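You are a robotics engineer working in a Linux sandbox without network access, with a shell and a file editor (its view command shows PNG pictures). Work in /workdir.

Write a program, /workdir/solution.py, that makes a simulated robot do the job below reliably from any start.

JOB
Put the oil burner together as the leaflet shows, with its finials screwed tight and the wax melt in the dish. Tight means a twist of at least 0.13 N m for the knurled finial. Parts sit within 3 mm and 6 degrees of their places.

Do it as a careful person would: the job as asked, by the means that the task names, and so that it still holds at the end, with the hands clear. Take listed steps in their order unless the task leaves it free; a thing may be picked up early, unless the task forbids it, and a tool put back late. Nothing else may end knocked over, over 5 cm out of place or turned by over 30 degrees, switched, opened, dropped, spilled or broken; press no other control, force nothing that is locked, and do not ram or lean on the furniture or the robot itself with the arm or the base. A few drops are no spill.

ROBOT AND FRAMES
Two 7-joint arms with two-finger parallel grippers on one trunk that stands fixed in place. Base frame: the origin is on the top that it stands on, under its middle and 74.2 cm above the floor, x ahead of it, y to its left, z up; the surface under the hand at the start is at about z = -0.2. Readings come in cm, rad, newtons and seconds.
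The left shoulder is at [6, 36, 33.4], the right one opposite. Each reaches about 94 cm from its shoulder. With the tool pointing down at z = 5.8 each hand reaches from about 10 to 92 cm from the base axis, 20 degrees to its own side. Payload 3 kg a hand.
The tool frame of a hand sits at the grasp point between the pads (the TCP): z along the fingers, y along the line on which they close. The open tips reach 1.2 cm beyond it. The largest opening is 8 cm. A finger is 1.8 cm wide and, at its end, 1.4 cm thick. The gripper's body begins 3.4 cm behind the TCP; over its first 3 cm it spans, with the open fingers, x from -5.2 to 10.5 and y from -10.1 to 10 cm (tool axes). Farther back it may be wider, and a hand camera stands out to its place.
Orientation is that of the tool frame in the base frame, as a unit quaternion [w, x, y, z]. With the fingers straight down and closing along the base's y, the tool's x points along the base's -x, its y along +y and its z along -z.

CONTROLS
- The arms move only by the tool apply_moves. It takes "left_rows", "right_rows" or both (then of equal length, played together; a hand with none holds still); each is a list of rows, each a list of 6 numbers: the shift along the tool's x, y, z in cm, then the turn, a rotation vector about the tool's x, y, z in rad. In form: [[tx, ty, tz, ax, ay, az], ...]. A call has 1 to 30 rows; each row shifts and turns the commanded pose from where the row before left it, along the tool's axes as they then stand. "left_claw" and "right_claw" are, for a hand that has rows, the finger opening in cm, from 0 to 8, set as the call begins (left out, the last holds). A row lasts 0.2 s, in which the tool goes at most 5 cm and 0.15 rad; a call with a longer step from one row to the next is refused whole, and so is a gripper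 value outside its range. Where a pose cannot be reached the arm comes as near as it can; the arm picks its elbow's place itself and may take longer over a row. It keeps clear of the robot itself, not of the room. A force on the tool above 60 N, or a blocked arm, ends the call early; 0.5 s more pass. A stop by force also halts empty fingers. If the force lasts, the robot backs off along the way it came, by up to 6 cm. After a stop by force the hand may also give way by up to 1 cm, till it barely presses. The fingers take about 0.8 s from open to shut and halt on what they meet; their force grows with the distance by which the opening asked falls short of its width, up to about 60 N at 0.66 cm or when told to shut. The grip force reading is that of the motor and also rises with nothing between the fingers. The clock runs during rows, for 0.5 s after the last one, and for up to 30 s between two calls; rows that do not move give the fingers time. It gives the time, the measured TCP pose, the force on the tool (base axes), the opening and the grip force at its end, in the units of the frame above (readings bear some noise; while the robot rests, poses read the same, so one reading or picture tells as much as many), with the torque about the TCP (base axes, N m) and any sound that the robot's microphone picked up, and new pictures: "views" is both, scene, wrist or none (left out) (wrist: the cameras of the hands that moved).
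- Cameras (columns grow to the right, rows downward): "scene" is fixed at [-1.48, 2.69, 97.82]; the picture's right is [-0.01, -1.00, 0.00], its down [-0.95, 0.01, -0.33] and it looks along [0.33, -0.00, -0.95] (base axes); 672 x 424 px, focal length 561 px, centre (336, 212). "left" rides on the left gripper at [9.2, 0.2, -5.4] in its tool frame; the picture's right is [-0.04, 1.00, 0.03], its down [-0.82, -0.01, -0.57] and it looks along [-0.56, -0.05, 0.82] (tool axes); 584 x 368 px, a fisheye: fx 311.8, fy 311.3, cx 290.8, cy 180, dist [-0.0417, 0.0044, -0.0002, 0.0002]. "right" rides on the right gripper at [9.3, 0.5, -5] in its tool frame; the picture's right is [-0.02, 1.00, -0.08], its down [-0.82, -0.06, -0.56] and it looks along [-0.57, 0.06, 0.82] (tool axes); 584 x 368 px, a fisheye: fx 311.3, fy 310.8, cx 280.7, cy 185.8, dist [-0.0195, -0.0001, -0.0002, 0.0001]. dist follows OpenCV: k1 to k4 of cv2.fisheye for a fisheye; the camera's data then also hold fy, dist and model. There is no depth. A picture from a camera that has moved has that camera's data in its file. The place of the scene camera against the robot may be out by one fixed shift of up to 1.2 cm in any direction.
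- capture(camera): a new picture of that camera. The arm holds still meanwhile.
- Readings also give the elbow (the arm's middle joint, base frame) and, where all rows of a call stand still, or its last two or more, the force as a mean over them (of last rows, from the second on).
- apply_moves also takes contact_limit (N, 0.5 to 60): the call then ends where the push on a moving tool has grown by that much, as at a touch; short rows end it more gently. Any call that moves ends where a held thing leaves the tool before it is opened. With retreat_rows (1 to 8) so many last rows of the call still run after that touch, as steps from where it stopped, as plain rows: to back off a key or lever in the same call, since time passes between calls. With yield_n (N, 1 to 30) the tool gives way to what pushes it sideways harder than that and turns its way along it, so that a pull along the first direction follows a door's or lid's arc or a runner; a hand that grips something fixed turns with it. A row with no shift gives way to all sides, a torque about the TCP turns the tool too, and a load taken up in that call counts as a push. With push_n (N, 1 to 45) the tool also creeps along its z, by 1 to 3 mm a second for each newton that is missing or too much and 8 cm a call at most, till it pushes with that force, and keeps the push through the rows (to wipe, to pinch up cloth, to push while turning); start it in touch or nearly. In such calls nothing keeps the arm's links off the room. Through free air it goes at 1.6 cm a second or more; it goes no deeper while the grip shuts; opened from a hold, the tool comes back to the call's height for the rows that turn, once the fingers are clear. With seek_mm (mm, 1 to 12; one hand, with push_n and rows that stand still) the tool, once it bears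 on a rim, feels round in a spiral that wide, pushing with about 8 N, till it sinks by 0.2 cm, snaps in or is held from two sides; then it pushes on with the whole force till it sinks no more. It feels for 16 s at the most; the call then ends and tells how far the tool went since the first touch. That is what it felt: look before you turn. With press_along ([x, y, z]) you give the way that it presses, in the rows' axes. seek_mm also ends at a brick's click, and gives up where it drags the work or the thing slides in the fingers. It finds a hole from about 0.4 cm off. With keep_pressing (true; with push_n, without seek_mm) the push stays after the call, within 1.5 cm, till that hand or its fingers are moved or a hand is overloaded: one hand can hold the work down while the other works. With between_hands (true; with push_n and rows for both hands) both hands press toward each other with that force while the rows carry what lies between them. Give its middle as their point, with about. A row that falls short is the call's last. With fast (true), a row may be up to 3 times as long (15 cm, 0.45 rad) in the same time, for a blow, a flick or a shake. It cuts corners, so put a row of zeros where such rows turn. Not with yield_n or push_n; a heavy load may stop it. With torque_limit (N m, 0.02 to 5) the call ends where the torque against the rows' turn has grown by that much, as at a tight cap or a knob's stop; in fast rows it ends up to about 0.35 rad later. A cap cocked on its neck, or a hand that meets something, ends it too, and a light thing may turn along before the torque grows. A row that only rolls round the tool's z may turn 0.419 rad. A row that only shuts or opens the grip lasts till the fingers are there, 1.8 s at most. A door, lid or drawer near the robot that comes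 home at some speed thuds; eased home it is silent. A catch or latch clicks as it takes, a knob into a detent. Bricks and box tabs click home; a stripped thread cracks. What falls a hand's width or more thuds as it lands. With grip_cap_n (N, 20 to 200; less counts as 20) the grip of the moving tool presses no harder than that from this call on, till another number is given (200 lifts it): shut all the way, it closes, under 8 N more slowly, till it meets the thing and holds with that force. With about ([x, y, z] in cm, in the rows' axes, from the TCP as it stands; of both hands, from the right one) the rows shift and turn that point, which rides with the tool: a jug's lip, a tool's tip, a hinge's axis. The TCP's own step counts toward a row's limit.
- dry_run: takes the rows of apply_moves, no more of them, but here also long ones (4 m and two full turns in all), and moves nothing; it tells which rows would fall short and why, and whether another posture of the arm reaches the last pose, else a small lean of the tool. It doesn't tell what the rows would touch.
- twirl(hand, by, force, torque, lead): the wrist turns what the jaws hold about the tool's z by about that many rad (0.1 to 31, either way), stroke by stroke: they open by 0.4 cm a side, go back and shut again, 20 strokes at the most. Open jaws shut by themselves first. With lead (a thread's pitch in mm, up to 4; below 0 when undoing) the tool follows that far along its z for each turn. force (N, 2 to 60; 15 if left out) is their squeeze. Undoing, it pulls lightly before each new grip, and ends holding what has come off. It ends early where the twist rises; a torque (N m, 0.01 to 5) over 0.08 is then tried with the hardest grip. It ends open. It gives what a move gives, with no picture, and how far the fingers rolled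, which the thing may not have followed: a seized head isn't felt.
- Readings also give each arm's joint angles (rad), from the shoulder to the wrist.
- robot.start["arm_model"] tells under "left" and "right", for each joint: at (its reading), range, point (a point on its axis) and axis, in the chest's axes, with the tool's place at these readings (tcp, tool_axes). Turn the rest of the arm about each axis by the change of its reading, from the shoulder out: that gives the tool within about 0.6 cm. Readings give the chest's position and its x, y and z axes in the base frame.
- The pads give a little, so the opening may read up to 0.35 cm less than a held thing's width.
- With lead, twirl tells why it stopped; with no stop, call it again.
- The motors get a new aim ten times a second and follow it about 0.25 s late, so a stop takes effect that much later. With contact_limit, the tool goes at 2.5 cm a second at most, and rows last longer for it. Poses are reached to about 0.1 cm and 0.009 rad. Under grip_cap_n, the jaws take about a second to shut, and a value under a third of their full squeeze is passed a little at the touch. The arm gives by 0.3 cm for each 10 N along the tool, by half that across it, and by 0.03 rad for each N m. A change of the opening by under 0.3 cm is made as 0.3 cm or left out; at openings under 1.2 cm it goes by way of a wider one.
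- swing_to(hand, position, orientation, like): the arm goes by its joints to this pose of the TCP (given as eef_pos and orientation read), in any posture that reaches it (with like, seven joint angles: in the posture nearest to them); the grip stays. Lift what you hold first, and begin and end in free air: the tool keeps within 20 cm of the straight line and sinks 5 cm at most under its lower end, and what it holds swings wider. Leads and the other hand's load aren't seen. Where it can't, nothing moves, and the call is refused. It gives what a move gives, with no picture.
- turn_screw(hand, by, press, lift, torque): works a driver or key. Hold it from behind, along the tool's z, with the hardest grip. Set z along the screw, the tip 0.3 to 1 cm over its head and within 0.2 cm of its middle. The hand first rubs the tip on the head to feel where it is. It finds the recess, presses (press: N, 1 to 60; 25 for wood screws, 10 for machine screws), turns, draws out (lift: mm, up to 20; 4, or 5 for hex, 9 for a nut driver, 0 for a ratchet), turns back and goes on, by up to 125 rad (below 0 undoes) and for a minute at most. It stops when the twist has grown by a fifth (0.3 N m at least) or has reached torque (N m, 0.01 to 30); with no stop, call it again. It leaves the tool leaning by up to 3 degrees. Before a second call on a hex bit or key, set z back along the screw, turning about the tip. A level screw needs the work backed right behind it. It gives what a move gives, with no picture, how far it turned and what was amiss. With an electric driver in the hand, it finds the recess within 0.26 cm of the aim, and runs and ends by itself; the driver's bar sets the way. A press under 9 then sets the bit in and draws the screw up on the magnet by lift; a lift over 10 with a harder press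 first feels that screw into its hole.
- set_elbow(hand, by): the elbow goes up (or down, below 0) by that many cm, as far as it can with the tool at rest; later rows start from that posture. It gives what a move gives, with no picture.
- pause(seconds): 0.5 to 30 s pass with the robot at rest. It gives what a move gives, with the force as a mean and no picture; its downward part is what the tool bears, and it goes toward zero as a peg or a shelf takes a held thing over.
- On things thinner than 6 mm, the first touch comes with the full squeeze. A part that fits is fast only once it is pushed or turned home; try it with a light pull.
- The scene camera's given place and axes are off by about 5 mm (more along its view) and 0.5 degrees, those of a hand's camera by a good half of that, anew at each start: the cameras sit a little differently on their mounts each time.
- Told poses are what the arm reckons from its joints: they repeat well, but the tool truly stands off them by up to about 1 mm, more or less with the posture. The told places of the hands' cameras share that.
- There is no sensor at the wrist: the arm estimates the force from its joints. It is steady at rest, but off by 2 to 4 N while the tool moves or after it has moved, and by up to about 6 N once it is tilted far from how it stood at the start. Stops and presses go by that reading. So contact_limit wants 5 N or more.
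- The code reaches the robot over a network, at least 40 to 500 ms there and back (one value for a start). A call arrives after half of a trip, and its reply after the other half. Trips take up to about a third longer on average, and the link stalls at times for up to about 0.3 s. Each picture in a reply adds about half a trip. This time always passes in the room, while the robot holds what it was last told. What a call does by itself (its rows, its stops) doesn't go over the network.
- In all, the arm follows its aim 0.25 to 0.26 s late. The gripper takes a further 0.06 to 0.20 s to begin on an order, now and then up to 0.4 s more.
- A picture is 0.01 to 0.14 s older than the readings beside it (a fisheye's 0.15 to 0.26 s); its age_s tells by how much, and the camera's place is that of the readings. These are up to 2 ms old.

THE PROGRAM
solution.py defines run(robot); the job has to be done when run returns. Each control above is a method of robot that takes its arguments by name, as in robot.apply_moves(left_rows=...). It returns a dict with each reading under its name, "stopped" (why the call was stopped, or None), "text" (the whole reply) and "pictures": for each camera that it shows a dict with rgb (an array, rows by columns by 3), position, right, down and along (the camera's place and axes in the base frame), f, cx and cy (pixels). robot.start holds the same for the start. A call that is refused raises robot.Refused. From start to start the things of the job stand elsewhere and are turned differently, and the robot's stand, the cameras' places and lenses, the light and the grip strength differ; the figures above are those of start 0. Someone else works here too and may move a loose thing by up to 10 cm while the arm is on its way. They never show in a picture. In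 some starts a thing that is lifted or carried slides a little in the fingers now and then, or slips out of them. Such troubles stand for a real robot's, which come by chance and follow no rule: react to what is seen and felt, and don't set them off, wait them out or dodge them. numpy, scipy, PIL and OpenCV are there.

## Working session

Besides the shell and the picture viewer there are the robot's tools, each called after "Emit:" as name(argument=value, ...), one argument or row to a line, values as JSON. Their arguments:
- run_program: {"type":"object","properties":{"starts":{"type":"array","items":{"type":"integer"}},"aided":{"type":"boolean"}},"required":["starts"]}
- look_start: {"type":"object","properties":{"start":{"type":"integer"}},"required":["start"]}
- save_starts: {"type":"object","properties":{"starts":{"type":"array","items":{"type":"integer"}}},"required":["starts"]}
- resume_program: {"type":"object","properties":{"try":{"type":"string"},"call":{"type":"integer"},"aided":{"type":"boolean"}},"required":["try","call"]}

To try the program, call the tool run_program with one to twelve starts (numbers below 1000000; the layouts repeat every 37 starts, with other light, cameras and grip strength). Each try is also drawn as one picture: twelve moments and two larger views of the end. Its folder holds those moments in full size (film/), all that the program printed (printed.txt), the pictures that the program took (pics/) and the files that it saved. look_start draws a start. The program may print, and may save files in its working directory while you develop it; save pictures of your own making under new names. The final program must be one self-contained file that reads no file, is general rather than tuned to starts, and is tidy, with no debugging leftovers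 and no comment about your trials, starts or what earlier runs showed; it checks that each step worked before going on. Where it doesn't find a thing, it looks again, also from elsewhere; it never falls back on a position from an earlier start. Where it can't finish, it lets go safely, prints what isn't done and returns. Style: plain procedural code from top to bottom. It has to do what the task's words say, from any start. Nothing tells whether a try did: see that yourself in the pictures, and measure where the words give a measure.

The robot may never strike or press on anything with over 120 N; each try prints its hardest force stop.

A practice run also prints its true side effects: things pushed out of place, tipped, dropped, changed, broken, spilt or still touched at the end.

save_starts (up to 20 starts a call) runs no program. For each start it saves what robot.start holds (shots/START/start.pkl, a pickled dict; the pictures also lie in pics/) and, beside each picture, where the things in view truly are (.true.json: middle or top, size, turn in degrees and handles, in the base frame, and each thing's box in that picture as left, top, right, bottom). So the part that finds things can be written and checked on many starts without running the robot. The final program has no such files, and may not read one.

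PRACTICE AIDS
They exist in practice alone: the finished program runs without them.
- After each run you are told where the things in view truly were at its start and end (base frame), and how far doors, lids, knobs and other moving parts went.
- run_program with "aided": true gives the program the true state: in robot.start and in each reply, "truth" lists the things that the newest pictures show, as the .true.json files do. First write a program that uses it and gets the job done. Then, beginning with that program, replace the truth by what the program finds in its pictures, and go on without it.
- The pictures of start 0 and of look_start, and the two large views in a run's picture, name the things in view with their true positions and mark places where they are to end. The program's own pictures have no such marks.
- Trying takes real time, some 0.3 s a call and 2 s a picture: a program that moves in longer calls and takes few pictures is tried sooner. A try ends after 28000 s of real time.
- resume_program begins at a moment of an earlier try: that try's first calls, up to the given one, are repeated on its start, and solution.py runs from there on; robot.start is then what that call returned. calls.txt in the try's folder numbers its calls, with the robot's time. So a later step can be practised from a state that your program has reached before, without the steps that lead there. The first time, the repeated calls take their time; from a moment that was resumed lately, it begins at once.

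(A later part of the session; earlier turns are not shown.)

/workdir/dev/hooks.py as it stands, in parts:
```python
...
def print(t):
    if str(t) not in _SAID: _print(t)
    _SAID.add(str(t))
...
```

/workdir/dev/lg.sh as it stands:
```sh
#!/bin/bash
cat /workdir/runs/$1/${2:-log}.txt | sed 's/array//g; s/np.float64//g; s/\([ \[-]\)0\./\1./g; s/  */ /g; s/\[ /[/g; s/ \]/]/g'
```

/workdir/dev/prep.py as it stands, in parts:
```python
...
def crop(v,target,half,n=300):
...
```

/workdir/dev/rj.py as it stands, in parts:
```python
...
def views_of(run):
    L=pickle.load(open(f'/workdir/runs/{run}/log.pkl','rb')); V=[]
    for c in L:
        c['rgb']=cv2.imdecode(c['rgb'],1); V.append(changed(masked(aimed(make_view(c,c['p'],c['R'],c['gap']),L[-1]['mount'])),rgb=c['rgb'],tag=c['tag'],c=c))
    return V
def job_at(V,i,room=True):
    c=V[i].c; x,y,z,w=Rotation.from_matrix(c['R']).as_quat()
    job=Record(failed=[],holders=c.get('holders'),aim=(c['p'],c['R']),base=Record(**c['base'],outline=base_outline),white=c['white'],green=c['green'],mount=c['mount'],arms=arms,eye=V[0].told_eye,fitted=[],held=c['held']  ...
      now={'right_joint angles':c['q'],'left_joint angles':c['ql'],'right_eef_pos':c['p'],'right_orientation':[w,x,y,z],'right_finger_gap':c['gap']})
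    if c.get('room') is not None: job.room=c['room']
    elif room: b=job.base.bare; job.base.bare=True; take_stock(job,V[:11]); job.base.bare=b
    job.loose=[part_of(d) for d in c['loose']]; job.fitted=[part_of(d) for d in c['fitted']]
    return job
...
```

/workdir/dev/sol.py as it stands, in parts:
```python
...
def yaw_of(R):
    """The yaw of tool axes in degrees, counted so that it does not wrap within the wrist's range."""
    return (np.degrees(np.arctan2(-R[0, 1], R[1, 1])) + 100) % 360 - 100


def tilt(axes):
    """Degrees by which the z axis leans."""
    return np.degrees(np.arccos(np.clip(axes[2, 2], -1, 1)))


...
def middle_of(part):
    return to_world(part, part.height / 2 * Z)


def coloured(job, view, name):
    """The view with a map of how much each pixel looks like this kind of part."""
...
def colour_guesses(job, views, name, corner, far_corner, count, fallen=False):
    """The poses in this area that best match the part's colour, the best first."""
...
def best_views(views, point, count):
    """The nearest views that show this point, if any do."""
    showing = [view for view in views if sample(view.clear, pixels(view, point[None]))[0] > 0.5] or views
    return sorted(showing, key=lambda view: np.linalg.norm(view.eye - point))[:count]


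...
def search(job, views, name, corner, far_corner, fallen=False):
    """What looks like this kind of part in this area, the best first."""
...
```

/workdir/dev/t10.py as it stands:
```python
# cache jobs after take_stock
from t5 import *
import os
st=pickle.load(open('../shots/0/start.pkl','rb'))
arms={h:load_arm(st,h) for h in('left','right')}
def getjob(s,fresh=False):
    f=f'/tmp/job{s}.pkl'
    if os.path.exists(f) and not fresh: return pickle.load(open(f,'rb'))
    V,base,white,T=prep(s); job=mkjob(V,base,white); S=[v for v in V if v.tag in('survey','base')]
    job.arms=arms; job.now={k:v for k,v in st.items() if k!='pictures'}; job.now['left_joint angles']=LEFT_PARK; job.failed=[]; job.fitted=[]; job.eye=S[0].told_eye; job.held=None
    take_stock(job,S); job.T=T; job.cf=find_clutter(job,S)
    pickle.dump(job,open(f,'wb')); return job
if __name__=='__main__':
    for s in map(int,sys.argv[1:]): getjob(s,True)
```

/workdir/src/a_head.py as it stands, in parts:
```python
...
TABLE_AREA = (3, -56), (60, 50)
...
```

Emit:
run_program(
  starts=[1,30,55,3,5,7,9,19,23,25,32,33],
  aided=true,
)

```text
start 1: the program ran to its end; ended at 1103 s after 612 calls; force stops 0; side effects: none; picture: runs/024_start1/film.png
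truly, at the start (base frame, cm): candle cup middle [8.1, -15.8, -0.1], turned 144.0 degrees; pink tea light middle [23.3, -29.6, 0.7], turned 18.0 degrees; glass wind shield middle [31.9, -28.2, 2.5], turned -143.0 degrees; brass dish ring middle [34.9, 10.4, 1.0], turned 89.0 degrees; wooden column middle [23.2, 4.5, 3.4], turned -124.0 degrees; wooden column middle [23.8, 11.0, 3.4], turned -33.0 degrees; wooden column middle [23.4, 16.3, 3.4], turned -1.0 degrees; ceramic dish middle [17.7, -46.5, 0.0], turned 93.0 degrees; lavender wax melt middle [40.1, -14.5, 0.8], turned 94.0 degrees; knurled finial middle [41.6, -31.2, 0.9], turned -36.0 degrees; knurled finial middle [36.1, -16.8, 0.9], turned -153.0 degrees; knurled finial middle [32.7, -43.2, 0.1], turned 41.0 degrees; sealed water bottle middle [51.9, -51.3, 9.8], turned -22.0 degrees; spray bottle trigger middle [77.4, 39.6, 32.6], turned to -0.0 degrees (shut 0.0, open 20.0); oil burner leaflet middle [57.7, -7.8, 12.3], turned -93.0 degrees; spray bottle middle [80.4, 37.5, 23.6], turned -34.0 degrees
truly, at the end (base frame, cm): brass dish ring middle [26.7, -8.9, 8.6], turned 152.0 degrees; wooden column middle [24.9, -4.3, 4.9], turned 45.0 degrees; wooden column middle [25.1, -12.0, 4.9], turned -40.0 degrees; ceramic dish middle [27.2, -8.1, 9.1], turned 138.0 degrees; lavender wax melt middle [27.1, -8.2, 10.0], turned 65.0 degrees; knurled finial middle [31.6, -8.0, 9.8], turned 55.0 degrees; knurled finial middle [25.1, -12.0, 9.8], turned -67.0 degrees; knurled finial middle [24.9, -4.4, 9.8], turned 140.0 degrees; marble burner base middle [27.2, -8.1, 4.8], turned -88.0 degrees; green work board middle [30.5, -8.0, 0.1], turned -88.0 degrees; oil burner leaflet middle [57.7, -7.8, 12.3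], turned -93.0 degrees
truly, parts that move: spray bottle trigger turns from 0 (shut) to 20 (open) degrees: -0 at the start, -0 to -0 on the way, -0 at the end; clothes peg jaw turns from 0 (shut) to 21 (open) degrees: -0 at the start, -0 to -0 on the way, -0 at the end
fitted 12 clock 1103.0 cpu 46

start 30: the program ran to its end; ended at 1173 s after 582 calls; force stops 0; side effects: none; picture: runs/024_start30/film.png
truly, at the start (base frame, cm): candle cup middle [15.5, -2.1, 0.0], turned -2.0 degrees; pink tea light middle [15.2, 3.7, 0.0], turned 16.0 degrees; glass wind shield middle [16.9, -25.2, 2.2], turned 116.0 degrees; brass dish ring middle [36.0, 19.3, 1.2], turned -94.0 degrees; wooden column middle [23.8, 14.5, 3.6], turned -113.0 degrees; wooden column middle [25.0, 17.5, 3.6], turned 51.0 degrees; wooden column middle [22.3, 24.8, 3.6], turned 108.0 degrees; ceramic dish middle [39.4, -16.3, 1.0], turned 5.0 degrees; lavender wax melt middle [43.4, -1.8, 0.9], turned 64.0 degrees; knurled finial middle [37.0, -25.0, 1.1], turned 37.0 degrees; knurled finial middle [25.1, -33.2, 0.2], turned 44.0 degrees; knurled finial middle [50.1, -25.2, 0.2], turned 135.0 degrees; oil burner leaflet middle [56.7, 2.3, 12.5], turned -90.0 degrees; spray bottle middle [81.0, 42.4, 23.7], turned -40.0 degrees; wash powder box middle [52.7, -43.1, 7.7], turned -6.0 degrees; blue t-shirt middle [42.2, 47.7, 2.0], its own corners (two of the hem, then the upper outer ends) [[35.9, 49.4, -0.6], [38.8, 40.7, -0.6], [41.9, 38.1, -0.7], [37.7, 55.9, -0.7]], the middle of its top edge [52.2, 45.7, -0.6], 20% lying open
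truly, at the end (base frame, cm): candle cup middle [28.0, 0.7, 2.4], turned 39.0 degrees; pink tea light middle [28.0, 0.7, 3.4], turned -11.0 degrees; glass wind shield middle [28.0, 0.7, 4.1], turned 108.0 degrees; brass dish ring middle [36.0, 19.3, 1.2], turned -94.0 degrees; wooden column middle [32.3, 0.7, 5.1], turned -141.0 degrees; wooden column middle [20.9, 17.0, 0.7], turned 66.0 degrees; wooden column middle [25.8, 4.5, 5.1], turned 120.0 degrees; ceramic dish middle [39.4, -16.3, 1.0], turned 5.0 degrees; lavender wax melt middle [43.4, -1.8, 0.9], turned 64.0 degrees; knurled finial middle [37.0, -25.0, 1.1], turned 37.0 degrees; knurled finial middle [25.1, -33.2, 0.2], turned 44.0 degrees; knurled finial middle [50.1, -25.2, 0.2], turned 135.0 degrees; oil burner leaflet middle [56.7, 2.3, 12.5], turned -90.0 degrees; green work board middle [31.2, 0.7, 0.3], turned -89.0 degrees; blue t-shirt middle [42.2, 47.7, 2.0], its own corners (two of the hem, then the upper outer ends) [[35.9, 49.4, -0.6], [38.8, 40.7, -0.6], [41.9, 38.1, -0.7], [37.7, 55.9, -0.7]], the middle of its top edge [52.2, 45.7, -0.6], 20% lying open; marble burner base middle [28.0, 0.7, 5.0], turned -89.0 degrees
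column: the column slipped out of the fingers
Stopped: the column could not be fitted. Not done: column, ring, finial, finial, finial, dish, melt
fitted 5 clock 1173.3 cpu 254

start 55: the program ran to its end; ended at 1223 s after 781 calls; force stops 0; side effects: none; picture: runs/024_start55/film.png
truly, at the start (base frame, cm): candle cup middle [31.6, -21.1, 1.5], turned -94.0 degrees; pink tea light middle [14.5, 13.4, 0.6], turned -163.0 degrees; glass wind shield middle [39.8, -11.2, 3.3], turned -41.0 degrees; brass dish ring middle [36.3, 23.8, 1.8], turned 89.0 degrees; wooden column middle [24.3, 17.1, 4.2], turned -65.0 degrees; wooden column middle [25.7, 21.4, 4.2], turned -135.0 degrees; wooden column middle [23.4, 29.3, 4.2], turned -52.0 degrees; ceramic dish middle [20.7, -21.7, 1.6], turned 67.0 degrees; lavender wax melt middle [43.6, -16.6, 1.5], turned -22.0 degrees; knurled finial middle [27.7, -34.4, 0.8], turned 50.0 degrees; knurled finial middle [47.2, -2.3, 0.7], turned -106.0 degrees; knurled finial middle [18.4, -34.3, 0.8], turned -30.0 degrees; oil burner leaflet middle [58.2, 5.6, 13.1], turned -85.0 degrees; wrapped toilet roll middle [51.5, -37.5, 4.8], turned -162.0 degrees; green work board middle [31.9, 4.5, 0.9], turned -88.0 degrees; marble burner base middle [28.6, 4.4, 5.6], turned -88.0 degrees
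truly, at the end (base frame, cm): candle cup middle [28.6, 4.5, 3.0], turned -113.0 degrees; pink tea light middle [28.5, 4.4, 4.0], turned 136.0 degrees; glass wind shield middle [28.6, 4.4, 4.8], turned -68.0 degrees; brass dish ring middle [28.2, 3.7, 9.5], turned 152.0 degrees; wooden column middle [33.0, 4.7, 5.7], turned -121.0 degrees; wooden column middle [26.2, 8.3, 5.7], turned 145.0 degrees; wooden column middle [26.5, 0.6, 5.7], turned -102.0 degrees; ceramic dish middle [20.8, -21.6, 1.6], turned 67.0 degrees; lavender wax melt middle [43.6, -16.6, 1.5], turned -22.0 degrees; knurled finial middle [33.1, 4.7, 10.7], turned -45.0 degrees; knurled finial middle [26.2, 8.3, 10.7], turned 118.0 degrees; knurled finial middle [18.4, -34.3, 0.8], turned -30.0 degrees; sealed shampoo bottle middle [32.8, -46.8, 7.6], turned 150.0 degrees; wrapped toilet roll middle [51.5, -37.5, 4.8], turned -162.0 degrees; marble burner base middle [28.6, 4.5, 5.6], turned -88.0 degrees; green work board middle [32.0, 4.6, 0.9], turned -88.0 degrees
finial: the finial does not go home
finial: the hand met something on its way
Stopped: the finial could not be fitted. Not done: finial, dish, melt
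fitted 9 clock 1223.0 cpu 70

start 3: the program ran to its end; ended at 2098 s after 1070 calls; force stops 0; side effects: none; picture: runs/024_start3/film.png
truly, at the start (base frame, cm): candle cup middle [13.3, 10.5, 0.5], turned -8.0 degrees; pink tea light middle [13.9, -13.5, 0.4], turned -64.0 degrees; glass wind shield middle [36.3, -29.2, 2.2], turned -73.0 degrees; brass dish ring middle [33.0, 24.0, 1.6], turned 86.0 degrees; wooden column middle [21.8, 18.9, 4.0], turned 139.0 degrees; wooden column middle [20.1, 22.6, 4.0], turned 85.0 degrees; wooden column middle [19.9, 29.0, 4.0], turned 136.0 degrees; ceramic dish middle [34.8, -9.6, 1.5], turned 82.0 degrees; lavender wax melt middle [54.1, -17.8, 0.5], turned -143.0 degrees; knurled finial middle [21.8, -27.8, 0.7], turned 100.0 degrees; knurled finial middle [39.7, 12.9, 1.5], turned 27.0 degrees; knurled finial middle [26.3, -31.8, 0.7], turned 94.0 degrees; oil burner leaflet middle [56.8, 8.2, 12.9], turned -82.0 degrees; spray bottle middle [78.7, 50.7, 24.1], turned -57.0 degrees; blue t-shirt middle [37.6, 53.1, 2.4], its own corners (two of the hem, then the upper outer ends) [[31.1, 54.3, -0.2], [34.8, 45.9, -0.2], [38.1, 43.4, -0.2], [32.4, 60.8, -0.2]], the middle of its top edge [47.7, 51.9, -0.2], 20% lying open; clothes peg jaw middle [95.8, -13.6, 11.2], turned to -0.0 degrees (shut 0.0, open 21.0)
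truly, at the end (base frame, cm): candle cup middle [27.3, 5.0, 2.8], turned 169.0 degrees; pink tea light middle [27.3, 4.9, 3.8], turned -99.0 degrees; glass wind shield middle [27.3, 5.0, 4.5], turned -78.0 degrees; brass dish ring middle [26.7, 5.7, 9.1], turned 36.0 degrees; wooden column middle [31.6, 5.4, 5.5], turned -175.0 degrees; wooden column middle [24.7, 8.6, 5.5], turned 21.0 degrees; wooden column middle [25.4, 1.0, 5.5], turned -157.0 degrees; ceramic dish middle [27.3, 5.0, 9.7], turned 137.0 degrees; lavender wax melt middle [54.1, -17.8, 0.5], turned -143.0 degrees; knurled finial middle [25.4, 1.0, 10.3], turned -133.0 degrees; knurled finial middle [31.6, 5.4, 10.3], turned 167.0 degrees; knurled finial middle [24.7, 8.5, 10.3], turned -52.0 degrees; light bulb middle [58.4, -30.3, 4.9], turned -2.0 degrees; blue t-shirt middle [37.6, 53.1, 2.4], its own corners (two of the hem, then the upper outer ends) [[31.1, 54.3, -0.2], [34.8, 45.9, -0.2], [38.1, 43.4, -0.2], [32.4, 60.8, -0.2]], the middle of its top edge [47.7, 51.9, -0.2], 20% lying open; oil burner leaflet middle [56.8, 8.2, 12.9], turned -82.0 degrees; clothes peg middle [94.8, -23.7, 11.2], turned 172.0 degrees
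truly, parts that move: clothes peg jaw turns from 0 (shut) to 21 (open) degrees: -0 at the start, -0 to -0 on the way, -0 at the end; clothes peg jaw turns from 0 (shut) to 21 (open) degrees: -0 at the start, -0 to -0 on the way, -0 at the end; clothes peg jaw turns from 0 (shut) to 21 (open) degrees: -0 at the start, -0 to -0 on the way, -0 at the end
tea light: the arm does not reach the tea light this way
finial: the finial does not go home
melt: there is no grasp of the melt
Stopped: the melt could not be fitted. Not done: melt
fitted 11 clock 2097.4 cpu 317

start 5: the program ran to its end; ended at 1033 s after 613 calls; force stops 0; side effects: none; picture: runs/024_start5/film.png
truly, at the start (base frame, cm): candle cup middle [30.1, 6.3, 1.1], turned 107.0 degrees; pink tea light middle [12.6, -18.4, 0.2], turned 179.0 degrees; glass wind shield middle [38.3, 2.8, 2.9], turned 45.0 degrees; brass dish ring middle [34.6, 16.8, 1.4], turned 100.0 degrees; wooden column middle [24.4, 10.1, 3.8], turned 10.0 degrees; wooden column middle [23.2, 14.8, 3.8], turned 59.0 degrees; wooden column middle [21.7, 21.3, 3.8], turned -11.0 degrees; ceramic dish middle [20.4, -38.9, 0.4], turned -129.0 degrees; lavender wax melt middle [38.9, -10.4, 1.1], turned -104.0 degrees; knurled finial middle [29.0, -30.4, 1.3], turned 112.0 degrees; knurled finial middle [41.9, -15.7, 1.3], turned -37.0 degrees; knurled finial middle [28.8, -43.9, 0.4], turned 38.0 degrees; oil burner leaflet middle [58.6, -2.9, 12.6], turned -85.0 degrees; blue t-shirt middle [39.1, 44.8, 2.2], its own corners (two of the hem, then the upper outer ends) [[32.6, 46.0, -0.5], [36.3, 37.6, -0.5], [39.6, 35.2, -0.5], [33.9, 52.6, -0.5]], the middle of its top edge [49.2, 43.7, -0.4], 20%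 lying open; clothes peg middle [94.4, -17.8, 10.9], turned 123.0 degrees; clothes peg jaw middle [93.9, -32.1, 10.9], turned to -0.0 degrees (shut 0.0, open 21.0)
truly, at the end (base frame, cm): candle cup middle [28.7, -3.5, 2.6], turned 14.0 degrees; pink tea light middle [28.8, -3.4, 3.6], turned 160.0 degrees; glass wind shield middle [28.7, -3.5, 4.4], turned 61.0 degrees; brass dish ring middle [28.3, -4.4, 9.1], turned 156.0 degrees; wooden column middle [33.2, -3.0, 5.4], turned 36.0 degrees; wooden column middle [26.1, 0.2, 5.4], turned 48.0 degrees; wooden column middle [26.8, -7.5, 5.4], turned -15.0 degrees; ceramic dish middle [28.8, -3.6, 9.7], turned -2.0 degrees; lavender wax melt middle [28.8, -3.5, 10.6], turned -109.0 degrees; knurled finial middle [26.1, 0.2, 10.4], turned 35.0 degrees; knurled finial middle [33.2, -3.0, 10.4], turned -106.0 degrees; knurled finial middle [26.9, -7.5, 10.4], turned -20.0 degrees; marble burner base middle [28.7, -3.4, 5.3], turned -85.0 degrees; green work board middle [32.1, -3.1, 0.5], turned -85.0 degrees; oil burner leaflet middle [58.6, -2.9, 12.6], turned -85.0 degrees; blue t-shirt middle [39.1, 44.8, 2.2], its own corners (two of the hem, then the upper outer ends) [[32.6, 46.0, -0.5], [36.3, 37.6, -0.5], [39.6, 35.2, -0.5], [33.9, 52.6, -0.5]], the middle of its top edge [49.2, 43.7, -0.4], 20% lying open
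truly, parts that move: clothes peg jaw turns from 0 (shut) to 21 (open) degrees: -0 at the start, -0 to -0 on the way, -0 at the end
dish: the dish does not go home
fitted 12 clock 1033.1 cpu 45

start 7: the program ran to its end; ended at 872 s after 524 calls; force stops 0; side effects: none; picture: runs/024_start7/film.png
truly, at the start (base frame, cm): candle cup middle [10.3, 0.0, 0.0], turned 61.0 degrees; pink tea light middle [18.4, -14.4, -0.1], turned 170.0 degrees; glass wind shield middle [36.0, -3.0, 2.6], turned 146.0 degrees; brass dish ring middle [36.7, 27.3, 1.1], turned -61.0 degrees; wooden column middle [25.1, 22.6, 3.5], turned -57.0 degrees; wooden column middle [23.2, 26.9, 3.5], turned -145.0 degrees; wooden column middle [23.4, 33.4, 3.5], turned 115.0 degrees; ceramic dish middle [36.9, -26.9, 0.1], turned 57.0 degrees; lavender wax melt middle [45.5, -16.3, 0.8], turned 159.0 degrees; knurled finial middle [40.0, -5.3, 1.0], turned -54.0 degrees; knurled finial middle [54.2, -19.9, 0.2], turned -173.0 degrees; knurled finial middle [45.6, -5.3, 1.0], turned 154.0 degrees; oil burner leaflet middle [60.5, 13.2, 12.4], turned -83.0 degrees; blue t-shirt middle [40.8, 56.1, 1.9], its own corners (two of the hem, then the upper outer ends) [[34.4, 57.3, -0.7], [38.0, 48.9, -0.7], [41.2, 46.4, -0.8], [35.8, 63.9, -0.8]], the middle of its top edge [50.9, 54.8, -0.7], 20% lying open; green work board middle [33.3, 8.3, 0.2], turned -85.0 degrees; marble burner base middle [30.0, 8.1, 4.9], turned -85.0 degrees
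truly, at the end (base frame, cm): glass wind shield middle [30.1, 8.0, 4.1], turned 157.0 degrees; brass dish ring middle [31.0, 8.1, 8.7], turned -85.0 degrees; wooden column middle [34.4, 8.4, 5.0], turned -112.0 degrees; wooden column middle [27.5, 11.6, 5.0], turned 160.0 degrees; wooden column middle [28.2, 4.0, 5.0], turned 63.0 degrees; ceramic dish middle [30.1, 8.0, 9.2], turned 112.0 degrees; lavender wax melt middle [30.0, 7.9, 10.1], turned 124.0 degrees; knurled finial middle [27.5, 11.6, 9.9], turned 53.0 degrees; knurled finial middle [34.4, 8.4, 9.9], turned -39.0 degrees; knurled finial middle [28.2, 4.0, 9.9], turned -126.0 degrees; marble burner base middle [30.0, 8.0, 4.9], turned -85.0 degrees; green work board middle [33.3, 8.3, 0.2], turned -85.0 degrees; oil burner leaflet middle [60.5, 13.2, 12.4], turned -83.0 degrees; blue t-shirt middle [40.8, 56.1, 1.9], its own corners (two of the hem, then the upper outer ends) [[34.4, 57.3, -0.7], [38.0, 48.9, -0.7], [41.2, 46.4, -0.8], [35.8, 63.9, -0.8]], the middle of its top edge [50.9, 54.8, -0.7], 20% lying open; cleanser dispenser middle [17.2, 52.0, 8.0], turned -7.0 degrees
fitted 12 clock 872.1 cpu 38

start 9: the program ran to its end; ended at 1002 s after 596 calls; force stops 0; side effects: none; picture: runs/024_start9/film.png
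truly, at the start (base frame, cm): candle cup middle [14.9, -19.3, 0.6], turned 106.0 degrees; pink tea light middle [22.3, -16.0, 1.4], turned -15.0 degrees; glass wind shield middle [49.4, -33.9, 2.4], turned -179.0 degrees; brass dish ring middle [40.2, 15.3, 1.8], turned -87.0 degrees; wooden column middle [28.6, 10.7, 4.3], turned 24.0 degrees; wooden column middle [30.4, 13.9, 4.3], turned -1.0 degrees; wooden column middle [27.5, 23.9, 4.3], turned -65.0 degrees; ceramic dish middle [31.4, -24.1, 1.6], turned -80.0 degrees; lavender wax melt middle [44.2, -18.0, 1.5], turned 24.0 degrees; knurled finial middle [41.8, -1.1, 1.7], turned -65.0 degrees; knurled finial middle [24.3, -40.3, 0.8], turned 107.0 degrees; knurled finial middle [38.7, -34.0, 1.7], turned -76.0 degrees; oil burner leaflet middle [62.9, -2.0, 13.0], turned -95.0 degrees; blue t-shirt middle [48.8, 42.1, 2.5], its own corners (two of the hem, then the upper outer ends) [[42.6, 44.3, -0.1], [44.9, 35.4, -0.1], [47.8, 32.5, -0.2], [45.0, 50.6, -0.2]], the middle of its top edge [58.6, 39.4, -0.1], 20% lying open; clothes peg jaw middle [82.5, -38.8, 11.3], turned to -0.0 degrees (shut 0.0, open 21.0); clothes peg middle [82.5, -39.7, 11.2], turned -174.0 degrees
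truly, at the end (base frame, cm): glass wind shield middle [30.7, -3.8, 4.9], turned -173.0 degrees; brass dish ring middle [31.7, -3.8, 9.8], turned -94.0 degrees; wooden column middle [28.7, 0.4, 5.9], turned -18.0 degrees; wooden column middle [35.3, -4.1, 5.9], turned -11.0 degrees; wooden column middle [28.2, -7.6, 5.9], turned -89.0 degrees; ceramic dish middle [30.7, -3.8, 10.3], turned -54.0 degrees; lavender wax melt middle [30.7, -3.9, 11.3], turned 133.0 degrees; knurled finial middle [35.4, -4.1, 11.1], turned -86.0 degrees; knurled finial middle [28.1, -7.7, 11.1], turned 3.0 degrees; knurled finial middle [28.7, 0.4, 11.1], turned -79.0 degrees; marble burner base middle [30.7, -3.8, 5.8], turned -94.0 degrees; green work board middle [34.2, -4.0, 0.8], turned -94.0 degrees; oil burner leaflet middle [62.9, -2.0, 13.0], turned -95.0 degrees; wash powder box middle [24.8, 46.0, 8.2], turned -97.0 degrees
truly, parts that move: clothes peg jaw turns from 0 (shut) to 21 (open) degrees: -0 at the start, -0 to -0 on the way, -0 at the end
cup: the cup slipped out of the fingers
fitted 12 clock 1002.0 cpu 53

start 19: the program ran to its end; ended at 1228 s after 685 calls; force stops 0; side effects: none; picture: runs/024_start19/film.png
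truly, at the start (base frame, cm): candle cup middle [15.6, -2.4, 0.0], turned -85.0 degrees; pink tea light middle [25.7, -22.6, 0.9], turned 131.0 degrees; glass wind shield middle [43.4, 1.7, 2.8], turned 151.0 degrees; brass dish ring middle [38.1, 10.5, 1.2], turned 88.0 degrees; wooden column middle [24.9, 5.1, 3.8], turned -129.0 degrees; wooden column middle [22.9, 9.1, 3.8], turned 0.0 degrees; wooden column middle [26.3, 14.9, 3.8], turned -46.0 degrees; ceramic dish middle [24.3, -46.4, 0.2], turned 130.0 degrees; lavender wax melt middle [44.3, -44.9, 0.0], turned 58.0 degrees; knurled finial middle [41.7, -23.1, 1.1], turned 127.0 degrees; knurled finial middle [30.0, -37.6, 1.1], turned 17.0 degrees; knurled finial middle [43.7, -15.2, 1.1], turned 73.0 degrees; oil burner leaflet middle [59.5, -5.7, 12.4], turned -87.0 degrees; light bulb middle [58.8, -49.1, 4.3], turned 59.0 degrees; clothes peg jaw middle [85.6, -40.6, 10.8], turned to -0.0 degrees (shut 0.0, open 21.0); clothes peg middle [86.5, -41.2, 10.7], turned -118.0 degrees
truly, at the end (base frame, cm): pink tea light middle [29.5, -10.0, 3.6], turned 63.0 degrees; glass wind shield middle [29.6, -10.0, 4.4], turned -35.0 degrees; brass dish ring middle [29.1, -10.8, 9.3], turned 151.0 degrees; wooden column middle [27.2, -5.9, 5.3], turned -151.0 degrees; wooden column middle [27.3, -14.0, 5.3], turned -60.0 degrees; wooden column middle [34.3, -9.8, 5.3], turned -31.0 degrees; ceramic dish middle [29.6, -9.9, 9.8], turned -128.0 degrees; lavender wax melt middle [29.6, -9.9, 10.7], turned 108.0 degrees; knurled finial middle [34.3, -9.8, 10.5], turned 77.0 degrees; knurled finial middle [27.3, -14.0, 10.5], turned 163.0 degrees; knurled finial middle [27.2, -5.9, 10.5], turned -3.0 degrees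; marble burner base middle [29.6, -9.9, 5.2], turned -89.0 degrees; green work board middle [33.1, -9.8, 0.3], turned -89.0 degrees; oil burner leaflet middle [59.5, -5.7, 12.4], turned -87.0 degrees
truly, parts that move: clothes peg jaw turns from 0 (shut) to 21 (open) degrees: -0 at the start, -0 to -0 on the way, -0 at the end
tea light: the arm does not reach the tea light this way
tea light: the tea light slipped out of the fingers
dish: the dish slipped out of the fingers
fitted 12 clock 1228.3 cpu 65

start 23: the program ran to its end; ended at 1199 s after 692 calls; force stops 0; side effects: none; picture: runs/024_start23/film.png
truly, at the start (base frame, cm): candle cup middle [20.0, -4.0, 1.4], turned -145.0 degrees; pink tea light middle [10.3, -2.5, 0.5], turned 142.0 degrees; glass wind shield middle [40.3, 9.9, 3.2], turned 44.0 degrees; brass dish ring middle [34.7, 25.3, 1.7], turned 84.0 degrees; wooden column middle [21.1, 21.3, 4.2], turned 152.0 degrees; wooden column middle [22.2, 25.6, 4.2], turned 56.0 degrees; wooden column middle [25.3, 30.2, 4.2], turned -7.0 degrees; ceramic dish middle [38.5, -5.9, 1.6], turned -35.0 degrees; lavender wax melt middle [22.5, -30.6, 0.5], turned -16.0 degrees; knurled finial middle [36.8, -20.9, 1.6], turned 165.0 degrees; knurled finial middle [30.2, -31.1, 0.7], turned 9.0 degrees; knurled finial middle [30.9, -13.4, 1.6], turned 84.0 degrees; oil burner leaflet middle [56.2, 4.0, 12.9], turned -90.0 degrees; blue t-shirt middle [42.8, 52.1, 2.4], its own corners (two of the hem, then the upper outer ends) [[36.6, 54.1, -0.2], [39.1, 45.3, -0.2], [42.1, 42.5, -0.3], [38.8, 60.5, -0.3]], the middle of its top edge [52.7, 49.6, -0.2], 20% lying open; spray bottle middle [22.6, 53.5, 13.1], turned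 -120.0 degrees; clothes peg jaw middle [83.8, -22.2, 11.2], turned to -0.0 degrees (shut 0.0, open 21.0)
truly, at the end (base frame, cm): candle cup middle [25.9, 5.4, 3.0], turned -95.0 degrees; glass wind shield middle [25.9, 5.4, 4.8], turned 172.0 degrees; brass dish ring middle [25.4, 4.6, 9.6], turned 148.0 degrees; wooden column middle [23.5, 1.5, 5.8], turned -180.0 degrees; wooden column middle [23.8, 9.6, 5.8], turned 63.0 degrees; wooden column middle [30.6, 5.3, 5.8], turned 45.0 degrees; ceramic dish middle [26.0, 5.4, 10.1], turned -127.0 degrees; lavender wax melt middle [25.8, 5.6, 11.1], turned 98.0 degrees; knurled finial middle [30.5, 5.3, 10.9], turned 117.0 degrees; knurled finial middle [23.5, 1.6, 10.9], turned -48.0 degrees; knurled finial middle [23.8, 9.5, 10.9], turned 45.0 degrees; marble burner base middle [25.9, 5.4, 5.7], turned -92.0 degrees; green work board middle [29.3, 5.4, 0.8], turned -92.0 degrees; oil burner leaflet middle [56.2, 4.0, 12.9], turned -90.0 degrees; spray bottle middle [22.6, 53.5, 13.1], turned -120.0 degrees; blue t-shirt middle [42.8, 52.1, 2.4], its own corners (two of the hem, then the upper outer ends) [[36.6, 54.1, -0.2], [39.1, 45.3, -0.2], [42.1, 42.5, -0.3], [38.8, 60.5, -0.3]], the middle of its top edge [52.7, 49.6, -0.2], 20% lying open
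truly, parts that move: clothes peg jaw turns from 0 (shut) to 21 (open) degrees: -0 at the start, -0 to -0 on the way, -0 at the end; spray bottle trigger turns from 0 (shut) to 20 (open) degrees: -0 at the start, -0 to -0 on the way, -0 at the end
cup: the cup slipped out of the fingers
column: the column slipped out of the fingers
finial: the finial does not go home
fitted 12 clock 1198.7 cpu 62

start 25: the program ran to its end; ended at 1228 s after 641 calls; force stops 0; side effects: none; picture: runs/024_start25/film.png
truly, at the start (base frame, cm): candle cup middle [19.4, -2.6, 0.9], turned 103.0 degrees; pink tea light middle [10.2, 2.9, 0.0], turned 54.0 degrees; glass wind shield middle [12.8, -17.4, 1.8], turned -58.0 degrees; brass dish ring middle [35.8, 28.5, 1.2], turned 85.0 degrees; wooden column middle [23.5, 22.6, 3.6], turned -172.0 degrees; wooden column middle [25.2, 28.2, 3.6], turned -179.0 degrees; wooden column middle [25.3, 33.8, 3.6], turned -70.0 degrees; ceramic dish middle [38.9, -15.8, 1.1], turned 165.0 degrees; lavender wax melt middle [25.6, -25.8, 0.1], turned -137.0 degrees; knurled finial middle [31.4, -11.6, 1.1], turned -58.0 degrees; knurled finial middle [41.0, -10.0, 1.1], turned -138.0 degrees; knurled finial middle [16.6, -23.9, 0.3], turned -94.0 degrees; oil burner leaflet middle [56.2, 12.8, 12.5], turned -92.0 degrees; blue t-shirt middle [42.4, 56.6, 2.0], its own corners (two of the hem, then the upper outer ends) [[36.1, 58.5, -0.6], [38.9, 49.7, -0.6], [41.9, 47.0, -0.7], [38.1, 64.9, -0.7]], the middle of its top edge [52.4, 54.5, -0.6], 20% lying open; spray bottle trigger middle [83.6, 50.8, 32.7], turned to -0.0 degrees (shut 0.0, open 20.0); spray bottle middle [84.8, 47.4, 23.7], turned -70.0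 degrees
truly, at the end (base frame, cm): brass dish ring middle [26.7, 9.0, 8.8], turned 150.0 degrees; wooden column middle [31.7, 9.7, 5.1], turned -152.0 degrees; wooden column middle [25.0, 13.7, 5.1], turned 112.0 degrees; wooden column middle [24.9, 5.9, 5.1], turned -123.0 degrees; ceramic dish middle [27.2, 9.8, 9.4], turned -146.0 degrees; lavender wax melt middle [27.2, 9.8, 10.3], turned -138.0 degrees; knurled finial middle [25.0, 13.7, 10.1], turned 134.0 degrees; knurled finial middle [31.6, 9.7, 10.1], turned 82.0 degrees; knurled finial middle [24.9, 6.0, 10.1], turned 118.0 degrees; marble burner base middle [27.2, 9.8, 5.0], turned -91.0 degrees; green work board middle [30.5, 9.8, 0.3], turned -90.0 degrees; oil burner leaflet middle [56.2, 12.8, 12.5], turned -92.0 degrees; blue t-shirt middle [42.4, 56.6, 2.0], its own corners (two of the hem, then the upper outer ends) [[36.1, 58.5, -0.6], [38.9, 49.7, -0.6], [41.9, 47.0, -0.7], [38.1, 64.9, -0.7]], the middle of its top edge [52.4, 54.5, -0.6], 20% lying open
truly, parts that move: spray bottle trigger turns from 0 (shut) to 20 (open) degrees: -0 at the start, -0 to -0 on the way, -0 at the end
cup: the hand met something on its way
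fitted 12 clock 1227.9 cpu 47

start 32: the program ran to its end; ended at 940 s after 537 calls; force stops 0; side effects: none; picture: runs/024_start32/film.png
truly, at the start (base frame, cm): candle cup middle [12.9, 7.8, 0.3], turned 17.0 degrees; pink tea light middle [21.6, -8.8, 1.1], turned 114.0 degrees; glass wind shield middle [38.4, 6.4, 3.0], turned 41.0 degrees; brass dish ring middle [34.8, 34.0, 1.5], turned -83.0 degrees; wooden column middle [21.4, 28.5, 4.0], turned -36.0 degrees; wooden column middle [19.7, 34.9, 4.0], turned 153.0 degrees; wooden column middle [23.3, 37.0, 4.0], turned -123.0 degrees; ceramic dish middle [41.6, -24.1, 0.4], turned -102.0 degrees; lavender wax melt middle [15.1, -21.1, 0.3], turned -3.0 degrees; knurled finial middle [31.9, -22.6, 0.5], turned -37.0 degrees; knurled finial middle [42.6, -12.4, 1.4], turned 149.0 degrees; knurled finial middle [39.9, -4.7, 1.4], turned -55.0 degrees; oil burner leaflet middle [58.0, 18.8, 12.6], turned -89.0 degrees; blue t-shirt middle [40.4, 61.6, 2.2], its own corners (two of the hem, then the upper outer ends) [[34.1, 63.2, -0.5], [37.2, 54.6, -0.5], [40.2, 51.9, -0.5], [35.8, 69.7, -0.5]], the middle of its top edge [50.4, 59.7, -0.4], 20% lying open; clothes peg jaw middle [91.5, -9.1, 10.9], turned to -0.0 degrees (shut 0.0, open 21.0); clothes peg middle [91.5, -10.1, 10.9], turned -179.0 degrees
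truly, at the end (base frame, cm): glass wind shield middle [26.6, 14.2, 4.6], turned 82.0 degrees; brass dish ring middle [27.6, 14.3, 9.4], turned -88.0 degrees; wooden column middle [31.2, 14.4, 5.5], turned -41.0 degrees; wooden column middle [24.3, 10.1, 5.5], turned -147.0 degrees; wooden column middle [24.1, 18.3, 5.5], turned 169.0 degrees; ceramic dish middle [26.5, 14.2, 10.0], turned -41.0 degrees; lavender wax melt middle [26.4, 14.3, 10.9], turned -20.0 degrees; knurled finial middle [24.3, 10.2, 10.7], turned 2.0 degrees; knurled finial middle [24.1, 18.2, 10.7], turned -168.0 degrees; knurled finial middle [31.2, 14.3, 10.7], turned -19.0 degrees; marble burner base middle [26.5, 14.2, 5.4], turned -89.0 degrees; green work board middle [30.0, 14.3, 0.5], turned -89.0 degrees; blue t-shirt middle [40.4, 61.6, 2.2], its own corners (two of the hem, then the upper outer ends) [[34.1, 63.2, -0.5], [37.2, 54.6, -0.5], [40.2, 51.9, -0.5], [35.8, 69.7, -0.5]], the middle of its top edge [50.4, 59.7, -0.4], 20% lying open; oil burner leaflet middle [58.0, 18.8, 12.6], turned -89.0 degrees; spray bottle trigger middle [79.7, 49.3, 32.9], turned to -0.0 degrees (shut 0.0, open 20.0)
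truly, parts that move: clothes peg jaw turns from 0 (shut) to 21 (open) degrees: -0 at the start, -0 to -0 on the way, -0 at the end; spray bottle trigger turns from 0 (shut) to 20 (open) degrees: -0 at the start, -0 to -0 on the way, -0 at the end
fitted 12 clock 940.1 cpu 39

start 33: the program ran to its end; ended at 1226 s after 647 calls; force stops 0; side effects: none; picture: runs/024_start33/film.png
truly, at the start (base frame, cm): candle cup middle [11.7, -12.6, 0.2], turned 25.0 degrees; pink tea light middle [27.5, -30.6, 1.0], turned 35.0 degrees; glass wind shield middle [44.1, -24.9, 2.9], turned -100.0 degrees; brass dish ring middle [39.8, 11.8, 1.4], turned 78.0 degrees; wooden column middle [26.5, 7.4, 3.8], turned 145.0 degrees; wooden column middle [26.2, 11.0, 3.8], turned 166.0 degrees; wooden column middle [26.6, 16.1, 3.8], turned 63.0 degrees; ceramic dish middle [44.2, -2.1, 1.2], turned -63.0 degrees; lavender wax melt middle [36.3, -25.8, 1.1], turned -26.0 degrees; knurled finial middle [35.0, -42.8, 0.4], turned 49.0 degrees; knurled finial middle [29.8, -44.3, 0.4], turned -91.0 degrees; knurled finial middle [19.9, -37.4, 0.4], turned -68.0 degrees; oil burner leaflet middle [60.1, -10.7, 12.6], turned -92.0 degrees; spray bottle trigger middle [81.3, 26.7, 32.9], turned to -0.0 degrees (shut 0.0, open 20.0); spray bottle middle [84.6, 25.2, 23.8], turned -25.0 degrees; wrapped toilet roll middle [58.9, -51.4, 4.3], turned 106.0 degrees
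truly, at the end (base frame, cm): glass wind shield middle [30.8, -7.1, 4.4], turned 28.0 degrees; brass dish ring middle [30.3, -6.2, 9.2], turned 27.0 degrees; wooden column middle [28.7, -3.1, 5.4], turned 139.0 degrees; wooden column middle [28.3, -10.9, 5.4], turned 135.0 degrees; wooden column middle [35.4, -7.3, 5.4], turned 90.0 degrees; ceramic dish middle [30.8, -7.2, 9.7], turned 16.0 degrees; lavender wax melt middle [30.7, -7.0, 10.6], turned 53.0 degrees; knurled finial middle [35.3, -7.3, 10.4], turned -16.0 degrees; knurled finial middle [28.7, -3.0, 10.4], turned 143.0 degrees; knurled finial middle [28.4, -10.9, 10.4], turned -169.0 degrees; marble burner base middle [30.8, -7.1, 5.3], turned -92.0 degrees; green work board middle [34.2, -7.2, 0.5], turned -92.0 degrees; oil burner leaflet middle [60.1, -10.7, 12.6], turned -92.0 degrees
truly, parts that move: spray bottle trigger turns from 0 (shut) to 20 (open) degrees: -0 at the start, -0 to -0 on the way, -0 at the end
cup: the arm does not reach the cup this way
dish: the dish slipped out of the fingers
fitted 12 clock 1225.8 cpu 53
```

```bash
cd /workdir && for s in 55 3 23 5; do echo "== $s"; dev/lg.sh 024_start$s | grep -v "contact_limit" | grep -B14 -m1 "go home" | sed "s/\['push_n', 'seek_mm', 'press_along'\] \['the right tool went since the first touch:/SEEK/" | cut -c1-150; done
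```

```text
== 55
364 base True [-.01 .07 .] .99
369 lower .81
378 stop [33.04 4.49 11.73] [2.0, .6, .8] SEEK [.28, .23, -.45]']
381 lower .34
382 grip #46 [-.12 . -.16] [. 1.83 -.] finial[33.49 5.07 12.94] t2 c0.77 e0.72 err[.49 .57 .44] T2
382 base True [.04 -.1 .] .98
388 lower .97
405 stop [32.73 3.76 12.17] [3.1, .4, 8.7] SEEK [.02, -.26, -.02]']
408 lower .92
409 grip #47 [. . .] [. . .] finial[33.03 4.29 12.85] t0 c0.77 e0.72 err[.43 .59 .45] T5
409 base True [.03 -.03 .] .98
415 lower .93
432 stop [32.6 3.57 11.97] [.0, -2.9, 7.3] SEEK [-.15, -.37, -.17]']
435 lower .76
436 SETBACK try_step the finial does not go home
== 3
586 base True [-.03 . .] .98
591 lower .51
597 stop [24.95 8.85 11.42] [3.1, 3.5, -.3] SEEK [-.01, -.07, -.01]']
599 lower .51
601 grip #54 [.05 . .11] [-. -2.25 -.] finial[24.61 8.34 12.42] t2 c0.91 e0.80 err[-.09 -.16 .42] T0
601 base True [.04 . .] .95
607 lower .46
613 stop [24.92 8.88 11.42] [3.1, 4.7, -1.9] SEEK [-.07, -.11, .01]']
616 lower .46
617 grip #55 [. . .] [. . .] finial[24.5 8.36 12.47] t0 c0.91 e0.80 err[-.1 -.14 .47] T0
617 base True [-.03 -.01 .] .99
621 lower .77
628 stop [24.92 8.88 11.4] [2.4, 2.8, -.3] SEEK [-.06, -.08, .0]']
630 lower .45
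631 SETBACK try_step the finial does not go home
== 23
848 base True [-.05 .02 .] .97
854 lower .89
871 stop [23.44 1.61 12.42] [1.9, 1.1, 5.3] SEEK [.22, .03, -.16]']
873 lower .74
875 grip #76 [. . .] [. . .] finial[23.74 1.86 13.03] t0 c0.84 e0.68 err[.44 .46 .13] T4
875 base True [.02 -. .] .98
878 lower .75
890 stop [23.59 1.92 12.01] [1.0, .4, 2.2] SEEK [.34, .34, -.45]']
892 lower .31
894 grip #77 [. . .] [. . .] finial[23.91 2.28 13.04] t0 c0.84 e0.68 err[.41 .48 .14] T1
894 base True [-.09 -.41 .] .72
898 lower .70
915 stop [23.38 1.17 12.38] [1.5, .9, 8.3] SEEK [.24, .04, -.03]']
917 lower .68
918 SETBACK try_step the finial does not go home
== 5
898 base True [-.12 -.51 .] .62
906 lower .63
912 stop [28.84 -3.48 10.9] [.3, -.6, 1.1] SEEK [.08, .58, -.67]']
913 lower -.03
915 grip #68 [. . .] [. . .] dish[28.82 -3.49 11.48] t0 c0.57 e0.85 err[.02 .01 -.02] T0
915 base True [-.03 -. .] .66
921 lower .65
926 stop [28.83 -3.45 10.9] [-.8, .2, 2.1] SEEK [.12, .6, -.67]']
928 lower -.03
930 grip #69 [. . .] [. . .] dish[28.84 -3.5 11.5] t0 c0.57 e0.85 err[.04 . -.1] T0
930 base True [-.01 -. .] .65
935 lower .63
944 stop [28.86 -3.43 10.89] [-.3, .3, 1.6] SEEK [.17, .65, -.67]']
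946 lower -.04
947 SETBACK try_step the dish does not go home
```

```bash
cd /workdir && dev/lg.sh 024_start55 | grep -B6 -m2 "met something" | cut -c1-170;  echo; dev/lg.sh 024_start25 | grep -B5 -m1 "met something" | cut -c1-170; echo; dev/lg.sh 024_start30 | grep -A16 -B3 -m1 "column slipped" | cut -c1-150; dev/lg.sh 024_start3 | grep -B3 -m1 "no grasp" | cut -c1-150
```

```text
938 sight #71 finial[18.35 -34.28 .83] t0 c0.83 e0.61 err[-.05 .02 .03] T0
940 sight #72 finial[18.37 -34.18 .83] t0 c0.83 e0.64 err[-.03 .12 .03] T0
940 GRASP finial[18.36 -34.19 .83] t0 c0.90 e0.60 err[-.04 .11 .03] T0 direct False room .22 tilt 60.00 cost 17.80
946 stop [19.06 -33.68 2.03] [1.6, 2.1, -1.1] ['contact_limit'] []
947 stop [18.88 -33.77 2.01] [.5, 1.4, .4] ['contact_limit'] []
948 stop [18.89 -33.77 2.02] [1.4, 1.6, -3.2] ['contact_limit'] []
948 SETBACK take_hold the hand met something on its way
952 sight #73 finial[18.36 -34.26 .83] t0 c0.84 e0.64 err[-.04 .04 .03] T0
954 sight #74 finial[18.35 -34.19 .83] t0 c0.84 e0.69 err[-.05 .11 .03] T0
954 GRASP finial[18.35 -34.2 .83] t0 c0.90 e0.62 err[-.05 .1 .03] T0 direct False room .22 tilt 60.00 cost 21.80
960 stop [19.01 -33.59 2.04] [2.3, 1.5, -1.3] ['contact_limit'] []
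961 stop [18.97 -33.64 2.01] [2.6, 1.4, -2.5] ['contact_limit'] []
962 stop [18.94 -33.72 2.07] [2.5, 2.2, -1.3] ['contact_limit'] []
962 SETBACK take_hold the hand met something on its way

88 sight #12 cup[19.42 -2.54 .88] t0 c0.85 e0.72 err[.02 .06 -.02] T0
88 GRASP cup[19.45 -2.57 .88] t0 c0.91 e0.74 err[.05 .03 -.02] T0 direct True room 1.50 tilt 10.00 cost .29
96 stop [19.52 -2.49 3.09] [-1.2, 2.5, 1.2] ['contact_limit'] []
97 stop [19.53 -2.44 3.05] [-1.8, 1.6, 1.9] ['contact_limit'] []
99 stop [19.47 -2.46 3.04] [-1.7, 2.1, 2.5] ['contact_limit'] []
99 SETBACK take_hold the hand met something on its way

334 sight #34 column[25.03 17.43 3.55] t0 c0.52 e0.69 err[.03 -.07 -.05] T0
334 GRASP column[25.07 17.48 3.55] t0 c0.53 e0.71 err[.07 -.02 -.05] T0 direct True room 1.50 tilt .00 cost .04
345 held 1.50 column[25.13 17.51 3.5] t1 c0.53 e0.71 err[.03 -.09 -.1] T0
351 SETBACK play the column slipped out of the fingers
360 base True [-.02 -.03 .] .94
364 base True [.01 -. .] .96
371 base True [.01 -. .] .91
371 SEAT #38 None
378 sight #39 column[22.35 24.84 3.55] t0 c0.86 e0.80 err[.05 .04 -.05] T0
381 sight #40 column[22.39 24.86 3.55] t0 c0.85 e0.78 err[.09 .06 -.05] T0
381 GRASP column[22.37 24.87 3.55] t0 c0.90 e0.77 err[.07 .07 -.05] T0 direct True room 1.50 tilt .00 cost .04
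390 held 1.48 column[22.36 24.86 3.57] t0 c0.90 e0.77 err[-.04 .06 -.03] T1
397 grip #41 [.01 -.02 -.04] [-. .05 .] column[25.81 4.52 15.26] t0 c0.90 e0.63 err[.01 .02 -.04] T1
397 base True [.01 -. .] .97
410 stop [25.77 4.58 7.83] [1.2, -.2, -.7] ['contact_limit'] []
410 lower .07
416 base True [. .02 .] .88
416 SEAT #42 (True, ([.03, .02, -.02]), 'column[25.8 4.54 5.] t0 c0.34 e0.64 err[-. .04 -.1] T0')
447 stock #49 [28.01 .69 1.48] .98 [-.31 .23 .07 . -. -.] 
 ring[35.11 19.33 1.31] t0 c0.81 e0.82 err[-.89 .03 .11] T0 
1055 sight #78 melt[54.13 -17.76 .51] t0 c0.88 e0.85 err[.03 .04 .01] T0
1069 sight #79 melt[54.12 -17.71 .51] t0 c0.88 e0.82 err[.02 .09 .01] T0
1077 sight #80 melt[54.1 -17.74 .51] t0 c0.88 e0.81 err[-. .06 .01] T0
1077 SETBACK close_in there is no grasp of the melt
```

```bash
cd /workdir/dev && cat t11.py | head -24; cat > x.py <<'E'
from rj import *
V=views_of('024_start30'); job=job_at(V,49); W=V[43:49]
print([v.tag for v in V[42:56]])
T=np.array([20.9,17.0,.7]); tinted=[coloured(job,v,'column') for v in W]
job.loose=[]
for f in (False,True):
    print([(middle_of(g).round(1).tolist()) for g in colour_guesses(job,tinted,'column',*TABLE_AREA,9,f)])
    for p in search(job,tinted,'column',*TABLE_AREA,f): print(f,middle_of(p),round(tilt(p.R)),round(p.colour,2),round(p.edges,2))
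ims=[crop(v,T,9,300)[0] for v in best_views(W,T,2)]
V3=views_of('024_start3'); ims+=[crop(V3[i],np.array([54.1,-17.8,.5]),16,300)[0] for i in (78,79)]
V5=views_of('024_start25'); print(V5[12].p,yaw_of(V5[12].R),V5[12].R[:,2],job_at(V5,12).base.p)
ims2=[cv2.resize(V5[i].rgb[...,::-1],(600,378)) for i in (11,12)]
cv2.imwrite('/workdir/v/a.png',np.vstack([np.hstack(ims),np.hstack(ims2)]))
E
python3 x.py; ./lg.sh 024_start25 | awk '$1>=99 && $1<125' | cut -c1-130
```

```text
from t10 import *
def why(job,part):
    groups=dict(robot=robot_balls(job),leaf=leaflet_balls(job.leaflet),clut=clutter_balls(*job.cf,job.loose),hold=board_balls(job.base),parts=np.vstack([part_balls(p) for p in job.loose if p is not part]),floor=np.zeros((0,4)))
    rows=[]
    for yaw in range(0,360,60 if part.name=='ring' else 10):
        for pitch in ([0] if part.name=='ring' else range(-80,101,10) if tilt(part.R)>45 else range(-30,51,10)):
            g=grasp_pose(job,part,yaw,pitch)
            if g is None or tilt(-g[1])>55: continue
            p,R,_=g; qs=[posture(job.arms['right'],p-b*R[:,2],R) for b in (0,HOVER)]
            if any(q is None for q in qs): continue
            c={k:min(clearance(job,b,p-back*R[:,2],R,opening_for(part)) for back in (0,2,4,HOVER)) for k,b in groups.items()}
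            c.update({'arm'+k:arm_clearance(job,b,qs) for k,b in groups.items() if k in('robot','leaf','clut')})
            rows.append((min(c.values()),yaw,pitch,{k:round(float(v),1) for k,v in c.items() if v<1.5}))
    print('    n',len(rows))
    for r in sorted(rows,key=lambda r:-r[0])[:4]: print('    ',r[1:])
if __name__=='__main__':
  for s in map(int,sys.argv[1:]):
    job=getjob(s)
    for p in job.loose:
        if plan_grasp(job,p) is None:
            print(s,p.name,p.p,tilt(p.R)); why(job,p)
['see_seat', 'survey', 'survey', 'survey', 'survey', 'survey', 'survey', 'survey', 'survey', 'survey', 'survey', 'survey', 'survey', 'survey']
[[49.4, -25.2, 2.7], [36.8, -24.9, 3.5], [25.4, -32.7, 2.7], [32.3, 0.6, 5.0], [23.9, 15.6, 3.5], [32.6, 18.6, 3.5], [33.2, 21.3, 3.5], [18.8, 18.6, 2.7], [21.8, -5.4, 3.5]]
False [32.33  0.7   5.02] 0 0.46 0.61
False [ 49.87 -25.22   2.71] 0 0.53 0.26
False [ 36.95 -24.89   3.55] 0 0.55 0.25
False [ 24.96 -33.31   2.71] 0 0.44 0.18
False [32.37 18.28  3.55] 0 0.45 0.17
False [23.58 15.78  3.55] 0 0.35 0.19
[[32.9, 21.5, 0.7], [37.7, 21.0, 0.7], [37.7, 18.0, 0.7], [32.6, 18.1, 0.7], [34.9, 22.2, 0.7], [19.4, -15.2, 0.7], [19.7, -24.8, 0.7], [34.1, -4.8, 0.7], [50.0, -24.8, -0.1]]
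True [ 20.02 -25.    -0.01] 98 0.53 0.29
True [32.57 21.19  0.75] 90 0.6 0.23
True [37.79 20.95  0.75] 90 0.58 0.23
True [32.38 18.28  0.75] 90 0.59 0.21
True [35.17 22.54  0.75] 90 0.54 0.18
True [ 19.16 -14.51   0.75] 90 0.37 0.13
[20.49 -2.02  8.59] 209.8810426825737 [-0.15 -0.09 -0.98] [27.19  9.84  1.52]
99 stop [19.47 -2.46 3.04] [-1.7, 2.1, 2.5] ['contact_limit'] []
99 SETBACK take_hold the hand met something on its way
114 sight #13 cup[24.03 -5.77 .88] t0 c0.88 e0.77 err[-.07 .03 -.02] T0
```

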